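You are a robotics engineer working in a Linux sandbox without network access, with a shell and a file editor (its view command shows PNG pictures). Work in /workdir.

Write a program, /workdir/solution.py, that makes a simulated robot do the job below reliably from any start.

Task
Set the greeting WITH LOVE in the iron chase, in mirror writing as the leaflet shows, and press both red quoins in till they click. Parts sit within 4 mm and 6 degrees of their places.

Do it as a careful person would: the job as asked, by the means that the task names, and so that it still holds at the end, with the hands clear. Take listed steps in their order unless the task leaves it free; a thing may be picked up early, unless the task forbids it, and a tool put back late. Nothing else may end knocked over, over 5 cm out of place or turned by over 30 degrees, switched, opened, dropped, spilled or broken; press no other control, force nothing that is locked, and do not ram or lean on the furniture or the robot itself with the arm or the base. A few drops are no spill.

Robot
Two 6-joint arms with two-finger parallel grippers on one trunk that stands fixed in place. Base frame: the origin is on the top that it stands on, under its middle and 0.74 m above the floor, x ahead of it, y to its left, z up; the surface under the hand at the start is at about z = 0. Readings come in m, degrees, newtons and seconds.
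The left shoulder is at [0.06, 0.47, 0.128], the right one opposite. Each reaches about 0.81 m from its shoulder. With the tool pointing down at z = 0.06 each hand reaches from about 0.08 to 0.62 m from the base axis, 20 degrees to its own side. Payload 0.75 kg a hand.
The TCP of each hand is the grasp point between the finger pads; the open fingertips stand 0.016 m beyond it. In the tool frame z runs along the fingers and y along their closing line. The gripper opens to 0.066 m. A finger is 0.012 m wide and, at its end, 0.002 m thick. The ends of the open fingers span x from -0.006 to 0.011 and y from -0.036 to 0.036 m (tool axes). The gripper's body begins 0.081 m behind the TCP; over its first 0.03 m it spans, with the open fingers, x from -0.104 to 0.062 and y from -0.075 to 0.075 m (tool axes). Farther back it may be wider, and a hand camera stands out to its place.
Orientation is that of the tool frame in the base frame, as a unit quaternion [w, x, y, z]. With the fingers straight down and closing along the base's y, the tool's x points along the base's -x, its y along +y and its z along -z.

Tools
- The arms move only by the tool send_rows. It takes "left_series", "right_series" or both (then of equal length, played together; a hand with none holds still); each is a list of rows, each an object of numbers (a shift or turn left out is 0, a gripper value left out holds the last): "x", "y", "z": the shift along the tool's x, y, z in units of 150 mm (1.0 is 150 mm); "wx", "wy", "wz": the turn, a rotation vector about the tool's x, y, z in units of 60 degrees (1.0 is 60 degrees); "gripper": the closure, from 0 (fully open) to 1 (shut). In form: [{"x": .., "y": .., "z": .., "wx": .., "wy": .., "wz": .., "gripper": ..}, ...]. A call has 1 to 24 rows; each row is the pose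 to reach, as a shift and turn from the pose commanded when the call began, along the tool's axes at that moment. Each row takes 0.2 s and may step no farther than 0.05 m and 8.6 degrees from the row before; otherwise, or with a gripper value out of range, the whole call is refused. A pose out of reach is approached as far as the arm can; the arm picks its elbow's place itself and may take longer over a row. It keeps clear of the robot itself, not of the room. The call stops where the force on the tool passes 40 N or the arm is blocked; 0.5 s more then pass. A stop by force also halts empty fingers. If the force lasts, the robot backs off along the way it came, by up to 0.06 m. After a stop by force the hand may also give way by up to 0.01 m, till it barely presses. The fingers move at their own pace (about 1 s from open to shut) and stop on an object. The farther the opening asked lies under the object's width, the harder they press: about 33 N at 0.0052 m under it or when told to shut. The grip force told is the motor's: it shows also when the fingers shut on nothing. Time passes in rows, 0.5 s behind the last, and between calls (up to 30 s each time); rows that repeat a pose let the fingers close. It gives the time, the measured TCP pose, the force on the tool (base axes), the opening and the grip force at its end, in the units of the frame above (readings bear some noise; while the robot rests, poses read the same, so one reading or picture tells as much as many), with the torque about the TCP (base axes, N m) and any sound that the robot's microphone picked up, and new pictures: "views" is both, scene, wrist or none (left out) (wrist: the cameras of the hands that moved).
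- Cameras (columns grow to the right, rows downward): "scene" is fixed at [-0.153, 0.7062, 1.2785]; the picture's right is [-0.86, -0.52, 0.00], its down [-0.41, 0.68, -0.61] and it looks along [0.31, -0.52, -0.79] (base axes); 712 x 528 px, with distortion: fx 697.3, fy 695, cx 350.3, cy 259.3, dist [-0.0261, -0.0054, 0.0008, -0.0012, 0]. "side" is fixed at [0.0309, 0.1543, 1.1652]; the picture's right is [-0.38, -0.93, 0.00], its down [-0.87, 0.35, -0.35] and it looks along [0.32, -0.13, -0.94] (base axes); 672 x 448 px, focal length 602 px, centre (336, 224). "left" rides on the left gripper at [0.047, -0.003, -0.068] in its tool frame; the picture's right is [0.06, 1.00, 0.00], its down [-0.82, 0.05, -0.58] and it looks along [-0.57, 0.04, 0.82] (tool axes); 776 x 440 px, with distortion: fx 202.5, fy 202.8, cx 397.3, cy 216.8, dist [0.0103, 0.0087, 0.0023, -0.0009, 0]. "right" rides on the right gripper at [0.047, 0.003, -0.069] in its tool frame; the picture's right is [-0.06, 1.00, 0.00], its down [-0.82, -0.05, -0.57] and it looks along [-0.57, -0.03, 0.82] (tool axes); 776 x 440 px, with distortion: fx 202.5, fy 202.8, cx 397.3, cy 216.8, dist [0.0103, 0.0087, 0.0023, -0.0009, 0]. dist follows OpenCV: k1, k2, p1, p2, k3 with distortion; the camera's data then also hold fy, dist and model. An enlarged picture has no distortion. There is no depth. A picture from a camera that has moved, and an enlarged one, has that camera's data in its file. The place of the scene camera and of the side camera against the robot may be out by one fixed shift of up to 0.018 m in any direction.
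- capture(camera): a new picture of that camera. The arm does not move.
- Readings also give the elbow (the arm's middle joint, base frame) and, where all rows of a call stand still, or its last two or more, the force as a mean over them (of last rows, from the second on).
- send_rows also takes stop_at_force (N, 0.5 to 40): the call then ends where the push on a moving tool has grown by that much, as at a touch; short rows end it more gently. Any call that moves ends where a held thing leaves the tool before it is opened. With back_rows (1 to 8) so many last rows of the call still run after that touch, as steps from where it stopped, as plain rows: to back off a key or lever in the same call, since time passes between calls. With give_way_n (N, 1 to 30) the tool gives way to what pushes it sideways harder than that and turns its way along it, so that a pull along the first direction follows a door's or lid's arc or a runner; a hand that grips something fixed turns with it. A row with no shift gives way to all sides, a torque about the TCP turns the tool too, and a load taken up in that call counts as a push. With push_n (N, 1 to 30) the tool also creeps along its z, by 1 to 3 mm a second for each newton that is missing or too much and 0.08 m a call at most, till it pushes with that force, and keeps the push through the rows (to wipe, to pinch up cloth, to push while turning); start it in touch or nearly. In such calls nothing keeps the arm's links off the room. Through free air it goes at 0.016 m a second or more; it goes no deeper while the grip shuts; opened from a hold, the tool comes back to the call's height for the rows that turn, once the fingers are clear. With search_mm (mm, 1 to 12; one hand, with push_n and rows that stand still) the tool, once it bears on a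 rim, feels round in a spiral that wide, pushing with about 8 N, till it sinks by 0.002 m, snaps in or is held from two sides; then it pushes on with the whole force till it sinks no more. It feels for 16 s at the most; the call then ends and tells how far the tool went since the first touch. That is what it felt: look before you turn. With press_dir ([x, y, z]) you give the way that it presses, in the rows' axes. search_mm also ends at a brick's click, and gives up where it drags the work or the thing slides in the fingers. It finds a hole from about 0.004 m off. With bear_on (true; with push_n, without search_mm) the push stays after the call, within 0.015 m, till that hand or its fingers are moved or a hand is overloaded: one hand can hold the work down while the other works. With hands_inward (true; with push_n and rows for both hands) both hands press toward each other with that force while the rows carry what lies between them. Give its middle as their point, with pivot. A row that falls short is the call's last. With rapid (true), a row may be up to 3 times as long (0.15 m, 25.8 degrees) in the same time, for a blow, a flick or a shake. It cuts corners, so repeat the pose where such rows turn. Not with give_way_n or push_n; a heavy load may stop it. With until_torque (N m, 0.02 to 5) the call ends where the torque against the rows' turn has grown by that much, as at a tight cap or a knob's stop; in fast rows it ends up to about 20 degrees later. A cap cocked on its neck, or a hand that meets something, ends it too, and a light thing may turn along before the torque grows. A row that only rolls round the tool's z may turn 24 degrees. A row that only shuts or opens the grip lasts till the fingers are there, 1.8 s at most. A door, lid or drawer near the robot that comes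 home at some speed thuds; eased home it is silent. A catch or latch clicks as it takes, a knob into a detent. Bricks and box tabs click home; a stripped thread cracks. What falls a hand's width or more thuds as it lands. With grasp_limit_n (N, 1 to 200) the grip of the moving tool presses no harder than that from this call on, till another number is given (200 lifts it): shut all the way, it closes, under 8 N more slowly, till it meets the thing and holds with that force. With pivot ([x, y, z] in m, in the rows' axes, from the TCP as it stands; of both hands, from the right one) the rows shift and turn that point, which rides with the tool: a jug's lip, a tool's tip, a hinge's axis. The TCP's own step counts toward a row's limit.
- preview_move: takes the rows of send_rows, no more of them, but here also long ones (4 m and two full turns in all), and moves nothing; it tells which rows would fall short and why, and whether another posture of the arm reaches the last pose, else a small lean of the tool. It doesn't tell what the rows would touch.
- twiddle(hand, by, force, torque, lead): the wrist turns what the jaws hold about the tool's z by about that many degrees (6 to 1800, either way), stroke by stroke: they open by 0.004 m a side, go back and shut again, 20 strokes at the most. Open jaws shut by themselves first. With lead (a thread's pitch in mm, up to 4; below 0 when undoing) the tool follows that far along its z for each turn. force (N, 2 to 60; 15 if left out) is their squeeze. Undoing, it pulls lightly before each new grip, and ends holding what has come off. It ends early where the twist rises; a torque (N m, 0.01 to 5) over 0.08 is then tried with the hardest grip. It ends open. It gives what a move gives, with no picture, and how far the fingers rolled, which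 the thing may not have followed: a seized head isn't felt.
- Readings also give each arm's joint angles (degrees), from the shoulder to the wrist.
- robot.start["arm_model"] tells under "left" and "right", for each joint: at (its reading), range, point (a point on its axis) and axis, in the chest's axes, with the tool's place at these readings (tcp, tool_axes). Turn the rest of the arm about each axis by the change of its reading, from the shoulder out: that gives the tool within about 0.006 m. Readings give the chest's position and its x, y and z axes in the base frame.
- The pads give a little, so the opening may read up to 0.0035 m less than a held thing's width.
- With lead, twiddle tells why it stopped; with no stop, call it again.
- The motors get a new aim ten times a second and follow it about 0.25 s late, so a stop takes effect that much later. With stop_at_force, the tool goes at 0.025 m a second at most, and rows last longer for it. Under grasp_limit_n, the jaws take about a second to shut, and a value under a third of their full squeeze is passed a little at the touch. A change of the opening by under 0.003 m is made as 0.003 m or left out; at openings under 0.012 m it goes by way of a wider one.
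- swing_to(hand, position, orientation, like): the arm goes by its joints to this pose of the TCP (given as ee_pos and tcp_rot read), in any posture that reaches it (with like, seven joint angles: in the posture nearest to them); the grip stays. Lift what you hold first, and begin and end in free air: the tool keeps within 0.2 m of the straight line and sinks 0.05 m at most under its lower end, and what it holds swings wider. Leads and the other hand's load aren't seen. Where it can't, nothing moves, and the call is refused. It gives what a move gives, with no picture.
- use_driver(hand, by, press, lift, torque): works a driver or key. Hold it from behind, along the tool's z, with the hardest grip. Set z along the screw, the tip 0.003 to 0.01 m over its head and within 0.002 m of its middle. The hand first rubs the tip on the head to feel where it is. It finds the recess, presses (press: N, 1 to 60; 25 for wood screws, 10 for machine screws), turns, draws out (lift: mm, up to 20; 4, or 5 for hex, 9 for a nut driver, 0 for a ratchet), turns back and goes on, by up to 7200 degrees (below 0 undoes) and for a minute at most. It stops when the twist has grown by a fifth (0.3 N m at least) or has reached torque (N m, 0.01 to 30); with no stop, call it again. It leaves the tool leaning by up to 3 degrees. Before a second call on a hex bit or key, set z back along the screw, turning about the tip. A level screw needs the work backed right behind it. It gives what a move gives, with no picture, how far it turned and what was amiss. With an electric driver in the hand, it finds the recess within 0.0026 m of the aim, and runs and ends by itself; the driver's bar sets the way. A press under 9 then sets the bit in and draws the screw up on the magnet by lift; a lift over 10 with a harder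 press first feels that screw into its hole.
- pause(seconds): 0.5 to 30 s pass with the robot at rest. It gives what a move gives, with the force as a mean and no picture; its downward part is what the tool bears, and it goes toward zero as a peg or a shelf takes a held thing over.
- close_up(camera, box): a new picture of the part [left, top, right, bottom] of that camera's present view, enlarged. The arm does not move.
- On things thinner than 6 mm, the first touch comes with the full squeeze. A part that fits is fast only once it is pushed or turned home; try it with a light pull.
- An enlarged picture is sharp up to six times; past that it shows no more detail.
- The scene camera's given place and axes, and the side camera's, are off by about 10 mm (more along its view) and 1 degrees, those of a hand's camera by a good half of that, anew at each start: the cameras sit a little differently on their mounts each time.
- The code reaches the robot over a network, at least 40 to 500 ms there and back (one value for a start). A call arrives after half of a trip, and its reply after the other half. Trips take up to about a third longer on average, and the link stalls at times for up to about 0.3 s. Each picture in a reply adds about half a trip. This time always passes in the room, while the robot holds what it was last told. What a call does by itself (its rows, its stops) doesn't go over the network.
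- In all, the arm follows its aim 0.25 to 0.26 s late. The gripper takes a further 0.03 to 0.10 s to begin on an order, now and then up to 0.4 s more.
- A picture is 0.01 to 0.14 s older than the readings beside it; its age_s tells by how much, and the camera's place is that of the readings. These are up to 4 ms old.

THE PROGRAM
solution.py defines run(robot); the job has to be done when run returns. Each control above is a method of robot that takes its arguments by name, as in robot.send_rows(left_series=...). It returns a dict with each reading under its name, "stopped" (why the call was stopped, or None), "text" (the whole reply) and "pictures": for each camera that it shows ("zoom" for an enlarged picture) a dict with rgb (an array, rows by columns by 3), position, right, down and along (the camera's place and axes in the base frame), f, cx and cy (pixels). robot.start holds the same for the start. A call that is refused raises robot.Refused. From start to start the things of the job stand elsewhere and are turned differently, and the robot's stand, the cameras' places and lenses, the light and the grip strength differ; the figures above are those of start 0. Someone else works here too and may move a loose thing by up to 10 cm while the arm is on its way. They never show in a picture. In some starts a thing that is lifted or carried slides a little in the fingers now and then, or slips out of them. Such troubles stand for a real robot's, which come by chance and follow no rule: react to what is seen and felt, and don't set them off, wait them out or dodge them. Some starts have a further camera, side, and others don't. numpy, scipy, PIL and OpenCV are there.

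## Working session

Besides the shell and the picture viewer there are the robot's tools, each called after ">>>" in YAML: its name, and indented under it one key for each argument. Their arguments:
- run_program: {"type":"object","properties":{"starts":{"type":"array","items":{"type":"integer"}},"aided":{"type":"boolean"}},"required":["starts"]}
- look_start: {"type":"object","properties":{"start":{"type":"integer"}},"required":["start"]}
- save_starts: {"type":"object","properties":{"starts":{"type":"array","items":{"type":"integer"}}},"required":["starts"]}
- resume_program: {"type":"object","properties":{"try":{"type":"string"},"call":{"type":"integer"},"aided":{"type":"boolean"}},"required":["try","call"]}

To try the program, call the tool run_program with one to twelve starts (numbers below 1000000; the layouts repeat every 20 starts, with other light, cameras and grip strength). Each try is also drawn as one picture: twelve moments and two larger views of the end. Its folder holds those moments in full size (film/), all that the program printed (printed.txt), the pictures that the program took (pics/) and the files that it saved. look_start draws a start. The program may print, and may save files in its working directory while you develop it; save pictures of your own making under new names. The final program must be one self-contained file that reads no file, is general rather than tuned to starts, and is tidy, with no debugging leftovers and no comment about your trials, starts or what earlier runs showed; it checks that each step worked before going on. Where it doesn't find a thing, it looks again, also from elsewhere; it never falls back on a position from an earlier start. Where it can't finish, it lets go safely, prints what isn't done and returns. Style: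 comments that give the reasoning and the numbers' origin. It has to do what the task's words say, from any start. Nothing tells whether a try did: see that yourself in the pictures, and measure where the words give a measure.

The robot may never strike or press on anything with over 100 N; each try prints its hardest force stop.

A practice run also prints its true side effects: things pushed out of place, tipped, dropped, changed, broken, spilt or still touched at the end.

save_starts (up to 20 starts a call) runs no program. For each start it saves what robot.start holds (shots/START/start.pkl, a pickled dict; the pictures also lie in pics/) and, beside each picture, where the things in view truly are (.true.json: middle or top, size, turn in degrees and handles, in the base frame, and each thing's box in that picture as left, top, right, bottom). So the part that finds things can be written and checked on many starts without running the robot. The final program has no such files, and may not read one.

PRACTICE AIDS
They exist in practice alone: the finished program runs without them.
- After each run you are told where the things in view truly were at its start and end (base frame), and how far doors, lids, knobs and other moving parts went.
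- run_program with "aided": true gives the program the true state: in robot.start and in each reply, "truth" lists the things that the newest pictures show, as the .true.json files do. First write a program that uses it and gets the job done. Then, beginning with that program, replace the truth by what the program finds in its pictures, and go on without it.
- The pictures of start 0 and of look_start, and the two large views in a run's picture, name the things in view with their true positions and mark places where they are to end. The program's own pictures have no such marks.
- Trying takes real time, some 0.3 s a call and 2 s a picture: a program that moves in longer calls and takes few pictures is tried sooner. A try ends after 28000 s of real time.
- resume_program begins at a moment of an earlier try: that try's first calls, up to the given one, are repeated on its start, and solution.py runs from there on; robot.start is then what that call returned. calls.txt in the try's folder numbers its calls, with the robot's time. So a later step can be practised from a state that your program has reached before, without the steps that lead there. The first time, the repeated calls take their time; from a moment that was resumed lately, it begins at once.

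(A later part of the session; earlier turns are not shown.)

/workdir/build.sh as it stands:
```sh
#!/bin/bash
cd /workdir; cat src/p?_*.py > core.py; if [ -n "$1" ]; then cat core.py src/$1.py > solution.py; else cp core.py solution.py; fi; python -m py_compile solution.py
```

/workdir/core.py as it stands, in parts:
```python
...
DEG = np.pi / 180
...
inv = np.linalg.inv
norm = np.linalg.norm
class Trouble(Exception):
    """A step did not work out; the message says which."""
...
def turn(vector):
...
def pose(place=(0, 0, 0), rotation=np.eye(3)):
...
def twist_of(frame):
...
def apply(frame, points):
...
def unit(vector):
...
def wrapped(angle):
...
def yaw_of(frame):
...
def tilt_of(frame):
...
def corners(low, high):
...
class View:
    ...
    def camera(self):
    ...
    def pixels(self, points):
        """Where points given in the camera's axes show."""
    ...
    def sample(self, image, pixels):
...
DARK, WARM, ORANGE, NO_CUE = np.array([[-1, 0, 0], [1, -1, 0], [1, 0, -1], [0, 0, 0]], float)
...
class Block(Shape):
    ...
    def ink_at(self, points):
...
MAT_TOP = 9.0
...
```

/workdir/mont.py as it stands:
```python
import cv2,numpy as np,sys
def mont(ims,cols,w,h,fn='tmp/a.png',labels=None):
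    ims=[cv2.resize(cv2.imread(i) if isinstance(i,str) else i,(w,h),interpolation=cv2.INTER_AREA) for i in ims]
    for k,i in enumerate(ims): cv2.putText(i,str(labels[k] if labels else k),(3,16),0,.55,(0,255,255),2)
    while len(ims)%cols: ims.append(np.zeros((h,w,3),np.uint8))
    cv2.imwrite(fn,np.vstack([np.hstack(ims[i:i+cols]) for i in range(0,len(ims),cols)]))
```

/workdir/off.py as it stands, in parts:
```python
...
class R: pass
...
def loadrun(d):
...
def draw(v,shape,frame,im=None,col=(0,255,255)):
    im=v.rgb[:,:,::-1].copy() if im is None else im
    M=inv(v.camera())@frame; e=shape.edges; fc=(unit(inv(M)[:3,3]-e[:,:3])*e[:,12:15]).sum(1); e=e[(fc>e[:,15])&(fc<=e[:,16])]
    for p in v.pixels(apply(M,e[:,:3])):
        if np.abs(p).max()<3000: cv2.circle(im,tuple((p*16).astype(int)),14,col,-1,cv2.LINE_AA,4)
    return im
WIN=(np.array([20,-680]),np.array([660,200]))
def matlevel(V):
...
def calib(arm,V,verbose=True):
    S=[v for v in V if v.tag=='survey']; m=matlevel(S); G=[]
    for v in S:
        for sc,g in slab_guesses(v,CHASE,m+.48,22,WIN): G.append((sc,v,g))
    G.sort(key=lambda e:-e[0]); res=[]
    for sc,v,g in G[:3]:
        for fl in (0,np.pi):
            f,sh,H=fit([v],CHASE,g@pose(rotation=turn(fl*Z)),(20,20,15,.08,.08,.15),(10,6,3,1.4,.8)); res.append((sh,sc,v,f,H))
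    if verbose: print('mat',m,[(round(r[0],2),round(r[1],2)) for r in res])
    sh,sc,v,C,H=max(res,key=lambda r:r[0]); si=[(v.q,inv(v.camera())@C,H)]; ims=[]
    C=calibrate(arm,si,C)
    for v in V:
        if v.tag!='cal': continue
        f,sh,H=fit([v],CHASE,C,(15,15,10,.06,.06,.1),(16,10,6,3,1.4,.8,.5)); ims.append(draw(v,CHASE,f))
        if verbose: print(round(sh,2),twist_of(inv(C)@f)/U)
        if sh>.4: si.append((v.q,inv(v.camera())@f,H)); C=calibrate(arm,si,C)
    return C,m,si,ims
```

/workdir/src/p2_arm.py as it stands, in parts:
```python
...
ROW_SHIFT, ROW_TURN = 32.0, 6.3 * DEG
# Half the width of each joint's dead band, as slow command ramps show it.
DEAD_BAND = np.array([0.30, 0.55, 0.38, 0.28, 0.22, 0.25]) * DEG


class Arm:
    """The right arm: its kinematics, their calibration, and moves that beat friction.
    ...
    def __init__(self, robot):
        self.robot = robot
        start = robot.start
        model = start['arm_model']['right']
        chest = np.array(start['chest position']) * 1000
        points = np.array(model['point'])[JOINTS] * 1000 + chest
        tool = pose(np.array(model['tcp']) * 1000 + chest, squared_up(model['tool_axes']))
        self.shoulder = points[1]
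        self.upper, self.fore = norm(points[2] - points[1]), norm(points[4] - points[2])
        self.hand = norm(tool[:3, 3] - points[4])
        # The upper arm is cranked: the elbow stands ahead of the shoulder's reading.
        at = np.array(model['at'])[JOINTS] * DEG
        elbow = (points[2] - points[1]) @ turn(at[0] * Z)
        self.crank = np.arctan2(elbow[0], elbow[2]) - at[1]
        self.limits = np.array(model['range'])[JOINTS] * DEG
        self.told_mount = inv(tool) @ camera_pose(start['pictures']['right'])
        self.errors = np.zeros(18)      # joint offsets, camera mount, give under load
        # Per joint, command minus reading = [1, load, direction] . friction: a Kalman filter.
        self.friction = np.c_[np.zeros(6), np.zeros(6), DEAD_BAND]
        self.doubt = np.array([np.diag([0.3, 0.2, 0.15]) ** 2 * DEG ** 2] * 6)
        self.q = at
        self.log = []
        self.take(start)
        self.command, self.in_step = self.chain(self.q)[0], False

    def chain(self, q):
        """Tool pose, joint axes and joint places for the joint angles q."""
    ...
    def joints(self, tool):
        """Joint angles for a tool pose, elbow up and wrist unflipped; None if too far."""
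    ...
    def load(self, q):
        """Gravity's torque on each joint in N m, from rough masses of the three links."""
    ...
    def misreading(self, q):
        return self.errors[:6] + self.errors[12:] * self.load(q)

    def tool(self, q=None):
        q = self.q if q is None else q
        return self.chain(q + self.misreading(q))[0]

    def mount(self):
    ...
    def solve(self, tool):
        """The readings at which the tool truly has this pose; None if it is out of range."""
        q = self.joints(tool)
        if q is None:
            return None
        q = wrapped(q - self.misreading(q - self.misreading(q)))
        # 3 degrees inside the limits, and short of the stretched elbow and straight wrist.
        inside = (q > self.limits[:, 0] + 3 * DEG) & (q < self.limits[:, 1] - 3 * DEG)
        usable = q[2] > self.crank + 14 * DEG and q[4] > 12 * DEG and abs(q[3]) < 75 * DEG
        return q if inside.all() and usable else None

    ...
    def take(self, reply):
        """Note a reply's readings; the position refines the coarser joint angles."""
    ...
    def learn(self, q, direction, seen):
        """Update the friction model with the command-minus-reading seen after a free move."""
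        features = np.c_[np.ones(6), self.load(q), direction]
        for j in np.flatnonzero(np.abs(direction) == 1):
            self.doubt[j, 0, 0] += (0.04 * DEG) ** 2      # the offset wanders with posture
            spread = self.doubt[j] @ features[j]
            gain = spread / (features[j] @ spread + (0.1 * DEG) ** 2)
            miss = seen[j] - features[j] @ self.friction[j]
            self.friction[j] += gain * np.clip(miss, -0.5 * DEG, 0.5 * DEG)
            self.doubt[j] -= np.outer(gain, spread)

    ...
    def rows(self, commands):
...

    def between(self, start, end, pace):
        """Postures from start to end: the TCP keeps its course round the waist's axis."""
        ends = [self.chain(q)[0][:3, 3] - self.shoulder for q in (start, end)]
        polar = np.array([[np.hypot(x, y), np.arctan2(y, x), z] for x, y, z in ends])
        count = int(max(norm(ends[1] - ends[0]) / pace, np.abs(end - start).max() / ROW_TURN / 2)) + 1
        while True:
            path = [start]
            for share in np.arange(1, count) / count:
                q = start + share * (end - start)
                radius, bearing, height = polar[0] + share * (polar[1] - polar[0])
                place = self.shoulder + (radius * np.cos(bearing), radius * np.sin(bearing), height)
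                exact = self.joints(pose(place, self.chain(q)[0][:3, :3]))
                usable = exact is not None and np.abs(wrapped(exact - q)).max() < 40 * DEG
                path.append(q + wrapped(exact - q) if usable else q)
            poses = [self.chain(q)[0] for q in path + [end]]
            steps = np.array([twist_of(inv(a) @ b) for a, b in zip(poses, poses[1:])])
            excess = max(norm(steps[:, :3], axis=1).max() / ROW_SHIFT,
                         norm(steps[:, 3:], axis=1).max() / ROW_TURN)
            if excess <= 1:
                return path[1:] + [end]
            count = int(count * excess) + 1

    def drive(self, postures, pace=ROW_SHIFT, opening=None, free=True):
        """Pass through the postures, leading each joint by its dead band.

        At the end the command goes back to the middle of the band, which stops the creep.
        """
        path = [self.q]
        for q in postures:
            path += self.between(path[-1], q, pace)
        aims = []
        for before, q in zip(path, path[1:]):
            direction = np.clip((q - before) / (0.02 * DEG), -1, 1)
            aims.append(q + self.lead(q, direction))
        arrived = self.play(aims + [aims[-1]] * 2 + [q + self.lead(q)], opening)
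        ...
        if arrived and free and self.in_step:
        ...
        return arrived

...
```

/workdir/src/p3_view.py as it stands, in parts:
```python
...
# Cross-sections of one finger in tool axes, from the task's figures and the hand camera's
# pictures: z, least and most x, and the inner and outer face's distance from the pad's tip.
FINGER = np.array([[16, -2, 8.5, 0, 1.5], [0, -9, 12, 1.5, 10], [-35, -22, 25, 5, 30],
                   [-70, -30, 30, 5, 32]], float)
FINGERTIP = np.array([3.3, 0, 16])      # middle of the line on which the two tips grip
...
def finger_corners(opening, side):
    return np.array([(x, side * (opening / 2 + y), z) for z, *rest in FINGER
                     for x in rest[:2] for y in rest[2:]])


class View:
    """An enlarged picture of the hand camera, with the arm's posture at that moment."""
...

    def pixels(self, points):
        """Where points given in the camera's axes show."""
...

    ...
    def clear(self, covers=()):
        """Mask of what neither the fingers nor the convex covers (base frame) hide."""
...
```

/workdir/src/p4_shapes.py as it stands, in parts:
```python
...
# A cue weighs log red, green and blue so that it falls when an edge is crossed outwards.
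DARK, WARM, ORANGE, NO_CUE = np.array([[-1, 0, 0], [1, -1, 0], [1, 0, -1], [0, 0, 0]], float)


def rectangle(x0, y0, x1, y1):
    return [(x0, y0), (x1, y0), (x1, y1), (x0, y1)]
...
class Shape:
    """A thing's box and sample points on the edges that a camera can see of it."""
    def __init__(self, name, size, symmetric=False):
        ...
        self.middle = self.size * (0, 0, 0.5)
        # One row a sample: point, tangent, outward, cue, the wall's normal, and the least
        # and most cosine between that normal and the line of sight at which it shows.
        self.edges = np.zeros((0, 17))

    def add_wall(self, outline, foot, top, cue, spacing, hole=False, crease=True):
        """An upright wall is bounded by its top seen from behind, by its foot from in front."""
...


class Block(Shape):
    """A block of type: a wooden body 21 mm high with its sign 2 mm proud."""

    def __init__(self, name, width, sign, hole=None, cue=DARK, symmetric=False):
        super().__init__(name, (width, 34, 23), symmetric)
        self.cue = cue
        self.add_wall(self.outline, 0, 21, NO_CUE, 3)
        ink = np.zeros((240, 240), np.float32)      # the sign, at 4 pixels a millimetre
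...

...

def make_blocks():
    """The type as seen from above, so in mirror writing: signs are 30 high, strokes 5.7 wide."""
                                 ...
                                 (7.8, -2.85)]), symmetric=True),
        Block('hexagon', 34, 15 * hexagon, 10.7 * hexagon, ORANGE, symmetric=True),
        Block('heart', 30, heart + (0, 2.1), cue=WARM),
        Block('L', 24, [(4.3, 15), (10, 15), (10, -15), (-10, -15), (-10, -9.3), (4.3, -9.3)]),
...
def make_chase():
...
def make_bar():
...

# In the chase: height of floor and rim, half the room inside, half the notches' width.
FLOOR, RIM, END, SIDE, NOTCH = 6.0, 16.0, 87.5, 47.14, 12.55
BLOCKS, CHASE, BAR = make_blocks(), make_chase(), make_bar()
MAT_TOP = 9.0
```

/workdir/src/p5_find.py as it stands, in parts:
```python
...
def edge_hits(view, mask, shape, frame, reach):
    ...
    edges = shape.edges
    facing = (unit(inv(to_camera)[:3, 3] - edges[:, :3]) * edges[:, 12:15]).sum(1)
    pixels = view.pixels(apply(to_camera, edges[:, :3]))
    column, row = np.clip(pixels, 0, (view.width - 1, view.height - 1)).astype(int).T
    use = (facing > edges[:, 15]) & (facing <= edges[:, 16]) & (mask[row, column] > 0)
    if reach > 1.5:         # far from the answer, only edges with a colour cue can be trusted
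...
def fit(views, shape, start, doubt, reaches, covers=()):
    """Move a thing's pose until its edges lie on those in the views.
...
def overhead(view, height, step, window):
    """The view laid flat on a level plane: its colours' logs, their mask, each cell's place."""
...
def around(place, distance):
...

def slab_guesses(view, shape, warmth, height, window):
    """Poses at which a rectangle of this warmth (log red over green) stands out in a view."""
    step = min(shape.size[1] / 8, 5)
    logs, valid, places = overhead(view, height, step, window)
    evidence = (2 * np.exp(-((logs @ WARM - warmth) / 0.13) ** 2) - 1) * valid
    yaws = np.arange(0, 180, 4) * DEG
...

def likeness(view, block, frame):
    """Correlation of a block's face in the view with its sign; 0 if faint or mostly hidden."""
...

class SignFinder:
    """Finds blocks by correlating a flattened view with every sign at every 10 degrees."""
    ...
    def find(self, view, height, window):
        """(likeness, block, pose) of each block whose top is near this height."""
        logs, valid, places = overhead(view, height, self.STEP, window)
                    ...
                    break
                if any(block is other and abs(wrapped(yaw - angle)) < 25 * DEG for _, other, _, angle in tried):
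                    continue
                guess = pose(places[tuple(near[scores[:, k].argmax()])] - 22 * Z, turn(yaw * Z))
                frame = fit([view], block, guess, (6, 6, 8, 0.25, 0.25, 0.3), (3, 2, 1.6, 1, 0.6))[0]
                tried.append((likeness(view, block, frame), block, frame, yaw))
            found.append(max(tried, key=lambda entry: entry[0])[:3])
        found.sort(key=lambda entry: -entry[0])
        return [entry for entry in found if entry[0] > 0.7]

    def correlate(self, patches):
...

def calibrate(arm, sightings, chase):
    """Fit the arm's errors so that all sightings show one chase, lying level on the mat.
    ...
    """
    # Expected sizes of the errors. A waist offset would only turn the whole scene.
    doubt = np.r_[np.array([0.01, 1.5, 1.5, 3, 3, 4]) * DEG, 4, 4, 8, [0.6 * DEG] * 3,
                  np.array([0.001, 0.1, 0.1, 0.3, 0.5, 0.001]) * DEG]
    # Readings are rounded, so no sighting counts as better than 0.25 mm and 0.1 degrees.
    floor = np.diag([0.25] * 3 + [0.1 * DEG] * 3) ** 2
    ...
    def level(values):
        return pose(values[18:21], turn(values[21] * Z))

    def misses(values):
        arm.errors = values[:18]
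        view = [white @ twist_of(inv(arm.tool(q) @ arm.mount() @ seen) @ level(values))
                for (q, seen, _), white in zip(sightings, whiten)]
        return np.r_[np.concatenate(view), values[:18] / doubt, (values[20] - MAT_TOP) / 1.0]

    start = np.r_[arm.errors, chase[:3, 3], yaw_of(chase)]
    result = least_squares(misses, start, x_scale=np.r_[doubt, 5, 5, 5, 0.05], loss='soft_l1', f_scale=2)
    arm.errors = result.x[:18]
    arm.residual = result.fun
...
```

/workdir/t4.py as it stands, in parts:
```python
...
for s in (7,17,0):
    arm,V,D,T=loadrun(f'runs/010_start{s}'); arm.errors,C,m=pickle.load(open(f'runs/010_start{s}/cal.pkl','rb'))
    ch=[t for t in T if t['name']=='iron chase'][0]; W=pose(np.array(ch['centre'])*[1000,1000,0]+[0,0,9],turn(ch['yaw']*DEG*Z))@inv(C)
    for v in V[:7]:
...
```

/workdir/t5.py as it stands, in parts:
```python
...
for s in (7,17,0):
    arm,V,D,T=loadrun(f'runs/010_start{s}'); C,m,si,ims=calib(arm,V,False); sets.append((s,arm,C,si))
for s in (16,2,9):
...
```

View /workdir/tmp/a.png

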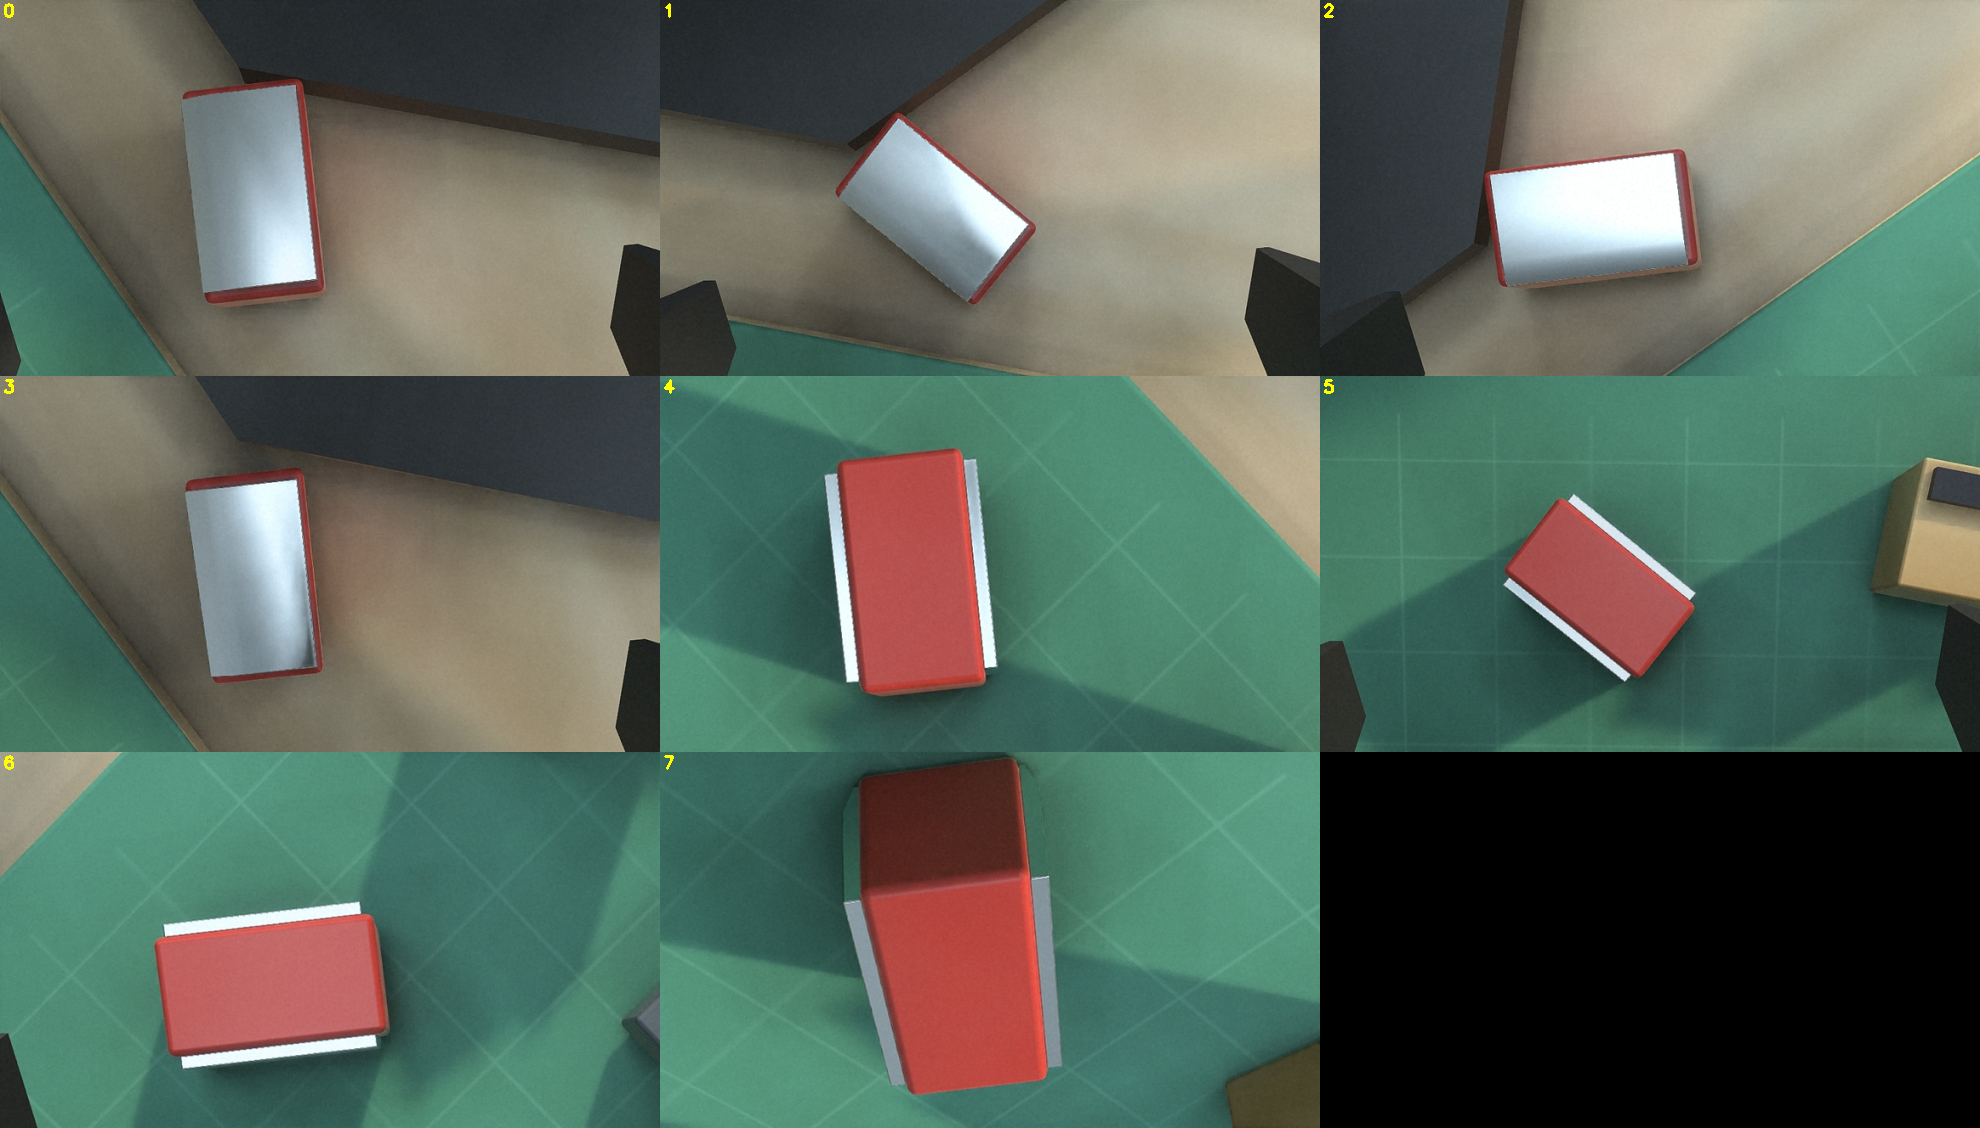

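```bash
cd /workdir && python - <<'E'
import re
p='src/p2_arm.py'; s=open(p).read()
s=s.replace("self.errors = np.zeros(18)      # joint offsets, camera mount, give under load",
"self.errors = np.zeros(21)      # joint offsets, camera mount, give under load, footing")
s=s.replace("self.errors[12:] * self.load(q)","self.errors[12:18] * self.load(q)")
s=s.replace("""        return self.chain(q + self.misreading(q))[0]
""","""        return self.footing() @ self.chain(q + self.misreading(q))[0]

    def footing(self):
        \"\"\"How the arm's foot stands askew, and above its told height.\"\"\"
        foot = self.shoulder * (1, 1, 0)
        return pose(foot + self.errors[20] * Z, turn(np.r_[self.errors[18:20], 0])) @ pose(-foot)
""")
s=s.replace("""        q = self.joints(tool)
        if q is None:
            return None
        q = wrapped""","""        q = self.joints(inv(self.footing()) @ tool)
        if q is None:
            return None
        q = wrapped""")
s=s.replace("""        self.friction = np.c_[np.zeros(6), np.zeros(6), DEAD_BAND]
        self.doubt = np.array([np.diag([0.3, 0.2, 0.15]) ** 2 * DEG ** 2] * 6)
""","""        self.friction = np.c_[np.zeros(6), SAG, DEAD_BAND]
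        self.doubt = np.array([np.diag([0.25, 0.08, 0.12]) ** 2 * DEG ** 2] * 6)
""")
s=s.replace("""# Half the width of each joint's dead band, as slow command ramps show it.
DEAD_BAND = np.array([0.30, 0.55, 0.38, 0.28, 0.22, 0.25]) * DEG
""","""# First guesses, from slow command ramps: half of each joint's dead band, and its sag for each N m.
DEAD_BAND = np.array([0.32, 0.58, 0.38, 0.16, 0.16, 0.24]) * DEG
SAG = np.array([0, -0.13, -0.13, -0.33, -0.2, 0]) * DEG
""")
s=s.replace("(0.04 * DEG) ** 2 ","(0.025 * DEG) ** 2").replace("(0.1 * DEG) ** 2)","(0.13 * DEG) ** 2)")
old=s[s.index("    def between("):s.index("    def drive(")]
new='''    def between(self, start, end, pace):
        """Postures from start to end, a row apart, that keep the TCP on a straight line."""
        first, last = (self.chain(q)[0][:3, 3] for q in (start, end))
        count = int(norm(last - first) / pace) + 1
        while True:
            path = [start]
            for share in np.arange(1, count) / count:
                q = start + share * (end - start)
                exact = self.joints(pose(first + share * (last - first), self.chain(q)[0][:3, :3]))
                usable = exact is not None and np.abs(wrapped(exact - q)).max() < 40 * DEG
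                path.append(q + wrapped(exact - q) if usable else q)
            poses = [self.chain(q)[0] for q in path + [end]]
            steps = np.array([twist_of(inv(a) @ b) for a, b in zip(poses, poses[1:])])
            excess = max(norm(steps[:, :3], axis=1).max() / ROW_SHIFT,
                         norm(steps[:, 3:], axis=1).max() / ROW_TURN)
            if excess <= 1:
                return path[1:] + [end]
            if count > 300:
                raise Trouble('no smooth path')
            count = int(count * excess) + 1

'''
s=s.replace(old,new); open(p,'w').write(s)

p='src/p5_find.py'; s=open(p).read()
old=s[s.index("    # Expected sizes of the errors"):s.index("    # Readings are rounded")]
s=s.replace(old,'''    # Expected sizes of the errors. A waist offset would only turn the whole scene.
    doubt = np.r_[np.array([0.01, 1, 1, 4, 3, 4]) * DEG, 4, 4, 7, [0.6 * DEG] * 3,
                  np.array([0.001, 0.05, 0.1, 0.3, 0.4, 0.001]) * DEG, [0.5 * DEG] * 2, 1]
''')
s=s.replace("return pose(values[18:21], turn(values[21] * Z))","return pose((*values[21:23], MAT_TOP), turn(values[23] * Z))")
s=s.replace("values[:18] / doubt, (values[20] - MAT_TOP) / 1.0]","values[:21] / doubt]").replace("arm.errors = values[:18]","arm.errors = values[:21]").replace("result.x[:18]","result.x[:21]")
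s=s.replace("chase[:3, 3], yaw_of(chase)]","chase[:2, 3], yaw_of(chase)]").replace("np.r_[doubt, 5, 5, 5, 0.05]","np.r_[doubt, 5, 5, 0.05]")
open(p,'w').write(s)
E
./build.sh; python - <<'E'
import sys; sys.path.insert(0,'/workdir')
from off import *
SF=SignFinder(); rows=[]
for s in (7,17,0):
    arm,V,D,T=loadrun(f'runs/010_start{s}'); C,m,si,ims=calib(arm,V,False); pickle.dump((arm.errors,C,m),open(f'runs/010_start{s}/cal.pkl','wb')); print(arm.errors[18:]/[DEG,DEG,1],np.sqrt((arm.residual**2).mean()))
    ch=[t for t in T if t['name']=='iron chase'][0]; W=pose(np.array(ch['centre'])*[1000,1000,0]+[0,0,9],turn(ch['yaw']*DEG*Z))@inv(C)
    for v in V[:7]:
        for l,b,f in SF.find(v,29,WIN):
            c=apply(W@f,b.middle); th=min(T,key=lambda t:norm(np.array(t['centre'])*1000-c)); d=c-np.array(th['centre'])*1000
            ok=(b.name.lower() in th['name'].split() and norm(d)<10) or (b.name in 'FKN' and l>.9)
            sh=fit([v],b,f,(1,1,1,.02,.02,.02),(.6,))[1]
            face=np.stack(np.meshgrid(np.arange(b.low[0]+1,b.high[0]-.9,.7),np.arange(-16,16.1,.7)),-1); px=v.pixels(apply(inv(v.camera())@f,np.dstack([face,face[...,0]*0+22]))); L=np.log(v.sample(v.rgb,px)+4.); ink=b.ink_at(face)
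            w,g=np.median(L[ink<.15],0),np.median(L[ink>.85],0)
            if l>.78: rows.append((ok,b.name,np.array([l,sh,w@WARM-m,w@ORANGE,g@WARM-m,g@ORANGE,(g-w)@b.cue,d[2]])))
G=np.array([r[2] for r in rows if r[0] and r[1] not in('heart','hexagon')]); print('true letters',G.min(0),G.max(0))
for n in ('heart','hexagon'): G=np.array([r[2] for r in rows if r[0] and r[1]==n]); print(n,G.min(0),G.max(0))
for r in rows:
    if not r[0]: print(r[1],r[2][:7])
E
```

```text
[0.14 0.14 1.22] 0.802063877077701
[ 0.06 -0.05  0.04] 0.9829507535060342
[-0.78 -0.29 -0.53] 1.0360624177237345
true letters [ 0.92  0.74  0.61  0.29  0.47 -0.18  0.75 -5.36] [0.99 1.   0.71 0.63 0.6  0.26 1.21 5.63]
heart [ 0.97  0.93  0.67  0.49  1.27  0.36  0.6  -1.23] [0.99 0.97 0.71 0.6  1.36 0.48 0.65 0.16]
hexagon [ 0.93  0.91  0.64  0.48  0.9   0.86  0.35 -1.07] [0.96 1.   0.72 0.61 1.03 1.16 0.63 2.4 ]
L [ 0.81  0.77  0.44 -0.16  0.6   0.14  0.69]
L [ 0.83  0.54  0.47 -0.11  0.59  0.25  0.32]
L [0.83 0.5  0.59 0.62 0.47 0.   0.79]
L [ 0.81  0.7   0.59  0.34  0.15 -0.14  0.79]
L [ 0.91  0.59  0.68  0.23  0.17 -0.26  0.74]
L [0.79 0.42 0.63 0.28 0.5  0.02 0.49]
L [ 0.85  0.6   1.34  0.84  0.07 -0.33  1.56]
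L [0.79 0.52 0.57 0.18 0.56 0.12 0.4 ]
heart [ 0.81  0.54  0.47 -0.04  1.19  0.75  0.73]
heart [ 0.78  0.44  0.03 -0.31  1.38  0.97  1.34]
L [0.85 0.63 0.69 0.51 0.5  0.15 0.71]
L [0.8  0.59 0.49 0.07 0.53 0.14 0.52]
V [0.86 0.72 0.48 0.05 0.47 0.06 0.46]
L [0.84 0.52 0.48 0.07 0.59 0.3  0.35]
L [ 0.83  0.57  0.76  0.62  0.11 -0.18  1.19]
L [0.82 0.52 0.48 0.06 0.58 0.31 0.29]
heart [ 0.84  0.48  0.47 -0.07  1.29  0.86  0.82]
heart [ 0.8   0.45  0.16 -0.19  1.34  0.92  1.19]
L [ 0.83  0.59  0.74  0.68  0.14 -0.09  0.98]
heart [0.79 0.3  0.48 0.03 1.28 0.93 0.8 ]
V [ 0.91  0.58  0.47  0.1   0.17 -0.21  1.11]
L [0.82 0.53 0.49 0.14 0.52 0.2  0.47]
heart [0.78 0.37 0.71 0.46 1.33 0.99 0.62]
heart [ 0.95  0.56  0.05 -0.18  0.55  0.52  0.5 ]
L [0.81 0.46 0.93 0.63 0.75 0.54 0.63]
L [ 0.87  0.55  0.73  0.61  0.1  -0.13  1.07]
L [ 0.84  0.46  0.69  0.55  0.12 -0.09  1.05]
```

```bash
cd /workdir && python - <<'E'
p='src/p4_shapes.py'; s=open(p).read()
old=s[s.index("    def add_wall("):s.index("class Block(")]
new='''    def add_edge(self, a, b, z, cue, spacing, least=-1, most=1):
        """A level edge from a to b, with the thing on its left."""
        a, b = np.array([a, b], float)
        along = np.r_[unit(b - a), 0]
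        count = max(1, round(norm(b - a) / spacing))
        self.edges = np.r_[self.edges, [np.r_[a + (b - a) * (i + 0.5) / count, z, along, np.cross(along, Z),
                                              cue, least, most] for i in range(count)]]

    def add_side(self, a, b, foot, top, cue, spacing, crease=True):
        """An upright side is bounded by its top seen from behind, by its foot from in front."""
        self.add_edge(a, b, top, cue, spacing, most=0)
        self.add_edge(a, b, foot, cue, spacing, least=0)
        if crease:
            self.add_edge(a, b, top, NO_CUE, spacing, least=0.12)

    def add_wall(self, outline, foot, top, cue, spacing, hole=False, crease=True):
        outline = np.array(outline, np.float32)
        if (cv2.contourArea(outline, True) < 0) != hole:
            outline = outline[::-1]
        for a, b in zip(outline, np.roll(outline, -1, 0)):
            self.add_side(a, b, foot, top, cue, spacing, crease)


'''
s=s.replace(old,new)
s=s.replace("""        # One row a sample: point, tangent, outward, cue, the wall's normal, and the least
        # and most cosine between that normal and the line of sight at which it shows.
        self.edges = np.zeros((0, 17))""","""        # One row a sample: point, tangent, outward normal, cue, and the least and most
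        # cosine between that normal and the line of sight at which the edge shows.
        self.edges = np.zeros((0, 14))""")
s=s.replace("""    def __init__(self, name, width, sign, hole=None, cue=DARK, symmetric=False):
        super().__init__(name, (width, 34, 23), symmetric)
        self.cue = cue
""","""    def __init__(self, name, width, sign, hole=None, cue=DARK, warmth=0.53, symmetric=False):
        super().__init__(name, (width, 34, 23), symmetric)
        self.cue, self.warmth = cue, warmth
""")
s=s.replace("10.7 * hexagon, ORANGE, symmetric","10.7 * hexagon, ORANGE, 0.97, symmetric").replace("cue=WARM),","cue=WARM, warmth=1.3),")
s=s.replace("""# In the chase: height""","""def make_quoin():
    \"\"\"A red body 18 mm wide between two mirror-bright plates that end 1 mm below its top.\"\"\"
    quoin = Shape('quoin', (22, 33, 19), symmetric=True)
    for s in (-1, 1):
        quoin.add_side((8 * s, 16.5 * s), (-8 * s, 16.5 * s), 0, 19, WARM, 1)
        quoin.add_edge((9 * s, -15 * s), (9 * s, 15 * s), 19, WARM, 1.5, most=0)
        quoin.add_edge((9 * s, -15 * s), (9 * s, 15 * s), 18, WARM, 1.5, least=0)
        quoin.add_edge((11 * s, -14 * s), (11 * s, 14 * s), 18, NO_CUE, 1.5)
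    return quoin


# In the chase: height""")
s=s.replace("BLOCKS, CHASE, BAR = make_blocks(), make_chase(), make_bar()","BLOCKS, CHASE, BAR, QUOIN = make_blocks(), make_chase(), make_bar(), make_quoin()")
s=s.replace("""DARK, WARM, ORANGE, NO_CUE = np.array([[-1, 0, 0], [1, -1, 0], [1, 0, -1], [0, 0, 0]], float)
""","""DARK, WARM, ORANGE, NO_CUE = np.array([[-1, 0, 0], [1, -1, 0], [1, 0, -1], [0, 0, 0]], float)
# Warmth is log red over green, counted from the mat's. Shadow and colour cast barely change it.
IRON_WARMTH, WOOD_WARMTH, BAR_WARMTH = 0.48, 0.66, 0.83
""")
open(p,'w').write(s)

p='src/p5_find.py'; s=open(p).read()
s=s.replace("* edges[:, 12:15]).sum(1)","* edges[:, 6:9]).sum(1)").replace("edges[:, 15])","edges[:, 12])").replace("edges[:, 16])","edges[:, 13])")
s=s.replace("def slab_guesses(view, shape, warmth, height, window):\n    \"\"\"Poses at which a rectangle of this warmth (log red over green) stands out in a view.\"\"\"","def slab_guesses(view, shape, warmth, height, window):\n    \"\"\"(score, pose) where a rectangle of the shape's size and this warmth stands out.\"\"\"")
s=s.replace("np.exp(-((logs @ WARM - warmth) / 0.13) ** 2)","np.exp(-((view.warmth(logs) - warmth) / 0.13) ** 2)")
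old=s[s.index("def likeness("):s.index("class SignFinder")]
new='''def fit_block(view, block, guess, doubt=(6, 6, 8, 0.25, 0.25, 0.3)):
    """(score, pose) of a block near the guess. Real ones score over 0.85, others under 0.75."""
    frame, share, _ = fit([view], block, guess, doubt, (3, 2, 1.6, 1, 0.6))
    face = np.stack(np.meshgrid(np.arange(block.low[0] + 1, block.high[0] - 0.9, 0.7),
                                np.arange(-16, 16.1, 0.7)), -1)
    pixels = view.pixels(apply(inv(view.camera()) @ frame, np.dstack([face, face[..., 0] * 0 + 22])))
    shown = view.sample(view.clear(), pixels) > 0
    ink, logs = block.ink_at(face)[shown], np.log(view.sample(view.rgb, pixels)[shown] + 4.0)
    if shown.mean() < 0.7 or ink.max() < 0.9:
        return 0.0, frame
    likeness = np.corrcoef(ink, logs @ block.cue + 1e-6 * ink)[0, 1]
    off_colour = [abs(np.median(view.warmth(logs[part])) - warmth) - 0.11
                  for part, warmth in ((ink < 0.15, WOOD_WARMTH), (ink > 0.85, block.warmth))]
    return likeness - 0.5 * max(0, 0.8 - share) - 0.8 * np.maximum(off_colour, 0).sum(), frame


'''
s=s.replace(old,new)
s=s.replace("""                frame = fit([view], block, guess, (6, 6, 8, 0.25, 0.25, 0.3), (3, 2, 1.6, 1, 0.6))[0]
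                tried.append((likeness(view, block, frame), block, frame, yaw))
            found.append(max(tried, key=lambda entry: entry[0])[:3])
        found.sort(key=lambda entry: -entry[0])
        return [entry for entry in found if entry[0] > 0.7]
""","""                tried.append((*fit_block(view, block, guess), block, yaw))
            found.append(max(tried, key=lambda entry: entry[0])[:3])
        return [entry for entry in found if entry[0] > 0.79]
""")
s=s.replace("for _, other, _, angle in tried","for _, _, other, angle in tried").replace('"""(likeness, block, pose) of each','"""(score, pose, block) of each')
s=s.replace("def calibrate(",'''def redness(view, logs):
    return np.clip((view.warmth(logs) - 0.85) / 0.35, 0, 1).astype(np.float32)


def red_spots(view, window):
    """Middles of the patches that are red enough to be part of a quoin."""
    logs, valid, places = overhead(view, 25, 1.0, window)
    red = (redness(view, logs) > 0.15) & valid
    count, labels = cv2.connectedComponents(cv2.morphologyEx(np.uint8(red), cv2.MORPH_CLOSE, np.ones((9, 9))))
    spots = [places[labels == k] for k in range(1, count)]
    return [(spot.min(0) + spot.max(0)) / 2 for spot in spots if 10 < len(spot) < 2500]


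def fit_quoin(view, spot, ground):
    """(score, pose) of a quoin near the spot, upright or fallen over, by what shows red of it.

    Lying on a plate it shows only a thin red border, which is missing along its foot.
    """
    step, level = 0.7, ground + 20
    eye = view.camera()[:3, 3]
    spot = eye + (spot - eye) * (level - eye[2]) / (spot[2] - eye[2])
    logs, valid, places = overhead(view, level, step, around(spot, 44))
    seen = redness(view, logs) * valid
    body = corners((-9, -16.5, 0), (9, 16.5, 19))
    plate = np.array([(x, y, z) for x, z in ((9, 0), (9, 18), (11, 18), (11, 4)) for y in (-15, 15)], float)
    half, best = 42, (0.0, None)

    def paint(canvas, points, value):
        flat = eye + (points - eye) * (level - eye[2]) / (points[:, 2:] - eye[2])
        cells = ((flat - spot)[:, :2] / step + half) * 8
        cv2.fillConvexPoly(canvas, cv2.convexHull(np.round(cells).astype(np.int32)), value, cv2.LINE_AA, 3)

    for attitude, height, sweep in ((0 * X, 19, 180), (90 * DEG * Y, 22, 360), (90 * DEG * X, 33, 360)):
        for yaw in np.arange(0, sweep, 6) * DEG:
            frame = pose((*spot[:2], ground + height / 2), turn(yaw * Z) @ turn(attitude)) @ pose(-QUOIN.middle)
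            red, whole = np.zeros((2, 2 * half + 1, 2 * half + 1), np.uint8)
            paint(red, apply(frame, body), 255)
            paint(whole, apply(frame, QUOIN.corners), 1)
            for side in (-1, 1):
                if apply(inv(frame), eye)[0] * side > 9:
                    paint(red, apply(frame, plate * (side, 1, 1)), 0)
            red = cv2.GaussianBlur(np.float32(red), (0, 0), 0.8)
            whole = cv2.dilate(whole, np.ones((11, 11), np.uint8)).astype(np.float32)
            energy = cv2.matchTemplate(seen ** 2, whole, cv2.TM_CCORR) + 1
            score = cv2.matchTemplate(seen, red / norm(red), cv2.TM_CCORR) / np.sqrt(energy)
            row, column = np.unravel_index(score.argmax(), score.shape)
            if score.max() > best[0]:
                best = score.max(), pose(places[row + half, column + half] - spot) @ frame
    return best


def calibrate(''')
open(p,'w').write(s)
p='src/p3_view.py'; s=open(p).read()
s=s.replace("""    def pixels(self""","""    def warmth(self, logs):
        return logs @ WARM - self.arm.mat_tint

    def pixels(self""")
s=s.replace("""# pictures: z, least and most x, and the inner and outer face's distance from the pad's tip.
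FINGER = np.array([[16, -2, 8.5, 0, 1.5], [0, -9, 12, 1.5, 10], [-35, -22, 25, 5, 30],
                   [-70, -30, 30, 5, 32]], float)""","""# pictures: z, then for the inner and the outer face its y from the pad's tip and its range of x.
FINGER = np.array([[16, 0, -2, 8.3, 1.6, -2, 8.3], [0, 1.5, -9, 11.5, 10, -7, 9.5],
                   [-35, 5, -23, 21, 29, -18, 13], [-70, 5, -30, 28, 32, -26, 18]], float)""")
s=s.replace("""    return np.array([(x, side * (opening / 2 + y), z) for z, *rest in FINGER
                     for x in rest[:2] for y in rest[2:]])""","""    return np.array([(x, side * (opening / 2 + y), row[0]) for row in FINGER
                     for y, *span in (row[1:4], row[4:]) for x in span])""")
open(p,'w').write(s)
p='src/p2_arm.py'; s=open(p).read(); s=s.replace("        self.q = at\n","        self.mat_tint = -0.5            # log red over green of the mat in this hand's camera\n"); open(p,'w').write(s)
p='off.py'; s=open(p).read(); s=s.replace("e[:,12:15]","e[:,6:9]").replace("e[:,15]","e[:,12]").replace("e[:,16]","e[:,13]").replace("m=matlevel(S);","m=arm.mat_tint=matlevel(S);").replace("m+.48","IRON_WARMTH"); open(p,'w').write(s)
E
./build.sh; cat > t7.py <<'E'
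from off import *
import lab
r=R(); r.start=pickle.load(open(f'shots/7/start.pkl','rb')); arm=Arm(r); arm.errors,C,arm.mat_tint=pickle.load(open(f'runs/010_start7/cal.pkl','rb')); ims=[]
for k,p in enumerate(lab.load('runs/009_start7')):
    arm.take(p['r']); v=View(arm,p); t=time.time(); sp=red_spots(v,WIN); g=0 if k<4 else 9
    for s in sp:
        sc,f=fit_quoin(v,s,g); print(k,s,round(sc,2),apply(f,QUOIN.middle),f[:3,2],'%.2fs'%(time.time()-t),end=' ')
        if f[2,2]>.9: f,sh,H=fit([v],QUOIN,f,(4,4,5,.15,.15,.2),(3,2,1.6,1,.6)); print(sh,apply(f,QUOIN.middle),f[:3,2],end='')
        print(); im=draw(v,QUOIN,f)
    ims.append(im)
mont(ims[4:],2,776,440)
for s in (7,17,0):
    arm,V,D,T=loadrun(f'runs/010_start{s}'); arm.errors,C,arm.mat_tint=pickle.load(open(f'runs/010_start{s}/cal.pkl','rb'))
    ch=[t for t in T if t['name']=='iron chase'][0]; W=pose(np.array(ch['centre'])*[1000,1000,0]+[0,0,9],turn(ch['yaw']*DEG*Z))@inv(C)
    for k,v in enumerate(V[:7]):
        out=[]
        for sp in red_spots(v,(np.array([20,-680]),np.array([580,110]))):
            sc,f=fit_quoin(v,sp,9); c=apply(W@f,QUOIN.middle); th=min(T,key=lambda t:norm(np.array(t['centre'])*1000-c)); d=norm(c-np.array(th['centre'])*1000)
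            out.append('%s %.2f d%.0f t%.0f;'%(th['name'][:7],sc,d,tilt_of(f)/DEG))
        for sc,g in slab_guesses(v,BAR,BAR_WARMTH,26,WIN):
            f,sh,H=fit([v],BAR,g,(10,6,6,.1,.05,.08),(6,3,2,1,.6)); out.append('BAR %.2f %.2f %s %.1f'%(sc,sh,apply(W@f,BAR.middle).round(0),yaw_of(W@f)/DEG))
        print(s,k,*out)
E
python t7.py
```

```text
0 [ 175.5 -403.5   25. ] 0.73 [ 176.196 -405.117   11.   ] [-0.866  0.5    0.   ] 0.28s 
1 [ 168.5 -415.    25. ] 0.55 [ 175.653 -404.602   11.   ] [-0.866  0.5    0.   ] 0.26s 
1 [ 183.5 -390.5   25. ] 0.7 [ 176.507 -405.098   11.   ] [-0.866  0.5    0.   ] 0.48s 
2 [ 169. -417.   25.] 0.47 [ 174.974 -404.428   11.   ] [-0.866  0.5    0.   ] 0.25s 
2 [ 183.5 -391.    25. ] 0.63 [ 175.966 -404.845   11.   ] [-0.866  0.5    0.   ] 0.48s 
3 [ 171.5 -404.5   25. ] 0.75 [ 176.139 -404.184   11.   ] [-0.866  0.5    0.   ] 0.26s 
4 [ 250.5 -349.5   25. ] 0.98 [ 250.781 -349.455   18.5  ] [0. 0. 1.] 0.25s 1.0 [ 250.979 -349.428   19.12 ] [ 0.006 -0.017  1.   ]
5 [ 250.5 -350.    25. ] 0.97 [ 250.863 -349.63    18.5  ] [0. 0. 1.] 0.25s 1.0 [ 250.944 -350.073   20.313] [0.023 0.027 0.999]
6 [ 250.5 -350.    25. ] 0.98 [ 250.508 -350.409   18.5  ] [0. 0. 1.] 0.26s 1.0 [ 250.824 -350.122   19.497] [-0.012  0.004  1.   ]
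7 [ 248.5 -352.    25. ] 0.98 [ 250.264 -349.178   18.5  ] [0. 0. 1.] 0.26s 0.9047619047619048 [ 251.027 -349.712   18.904] [0.012 0.026 1.   ]
7 0 hexagon 0.55 d13 t90; red spr 0.60 d9 t90; red spr 0.98 d1 t0; iron ch 0.87 d69 t90; letter  0.81 d77 t90; heart b 0.87 d14 t90;
7 1 iron ch 0.86 d79 t90; iron ch 0.83 d75 t90; heart b 0.87 d9 t90; BAR 0.94 1.00 [ 490. -210.   17.] 90.5
7 2 iron ch 0.76 d83 t90; letter  0.88 d82 t90; heart b 0.89 d9 t90; BAR 0.56 1.00 [ 488. -217.   19.] 90.1
7 3
7 4 BAR 0.47 0.99 [ 485. -216.   19.] 90.1
7 5 hexagon 0.51 d8 t90; iron ch 0.80 d61 t90; iron ch 0.84 d64 t90; BAR 0.73 0.95 [ 486. -216.   20.] 90.2
7 6 hexagon 0.53 d5 t90; red spr 0.92 d1 t0; BAR 0.64 1.00 [ 487. -216.   19.] 90.2
17 0 red spr 0.89 d1 t0; red spr 0.72 d25 t90; iron ch 0.88 d88 t90; hexagon 0.54 d14 t90; iron ch 0.89 d86 t90;
17 1 hexagon 0.49 d15 t90; iron ch 0.44 d85 t90; iron ch 0.57 d89 t90; BAR 0.40 0.96 [ 482. -183.   17.] 90.2
17 2 heart b 0.89 d7 t90;
17 3 heart b 0.90 d7 t90;
17 4
17 5 red spr 0.95 d1 t0; red spr 0.93 d2 t0; hexagon 0.51 d7 t90;
17 6 red spr 0.94 d3 t0; red spr 0.91 d4 t0; letter  0.84 d81 t90; hexagon 0.51 d11 t90;
0 0 hexagon 0.51 d8 t90; red spr 0.46 d32 t90; iron ch 0.87 d86 t90; letter  0.82 d74 t90;
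0 1 red spr 0.86 d1 t0; iron ch 0.87 d83 t90; letter  0.90 d74 t90; heart b 0.86 d8 t90; BAR 0.51 0.98 [ 490. -219.   17.] 90.4
0 2 heart b 0.86 d6 t90; letter  0.78 d79 t90; BAR 0.44 0.97 [ 489. -216.   18.] 90.3
0 3 heart b 0.71 d5 t90; letter  0.81 d79 t90;
0 4 red spr 0.94 d2 t0; red spr 0.95 d1 t0;
0 5 red spr 0.94 d1 t0; red spr 0.92 d1 t0; BAR 0.46 0.91 [ 486. -187.   20.] 90.2
0 6 hexagon 0.40 d8 t90; hexagon 0.41 d8 t90;
```

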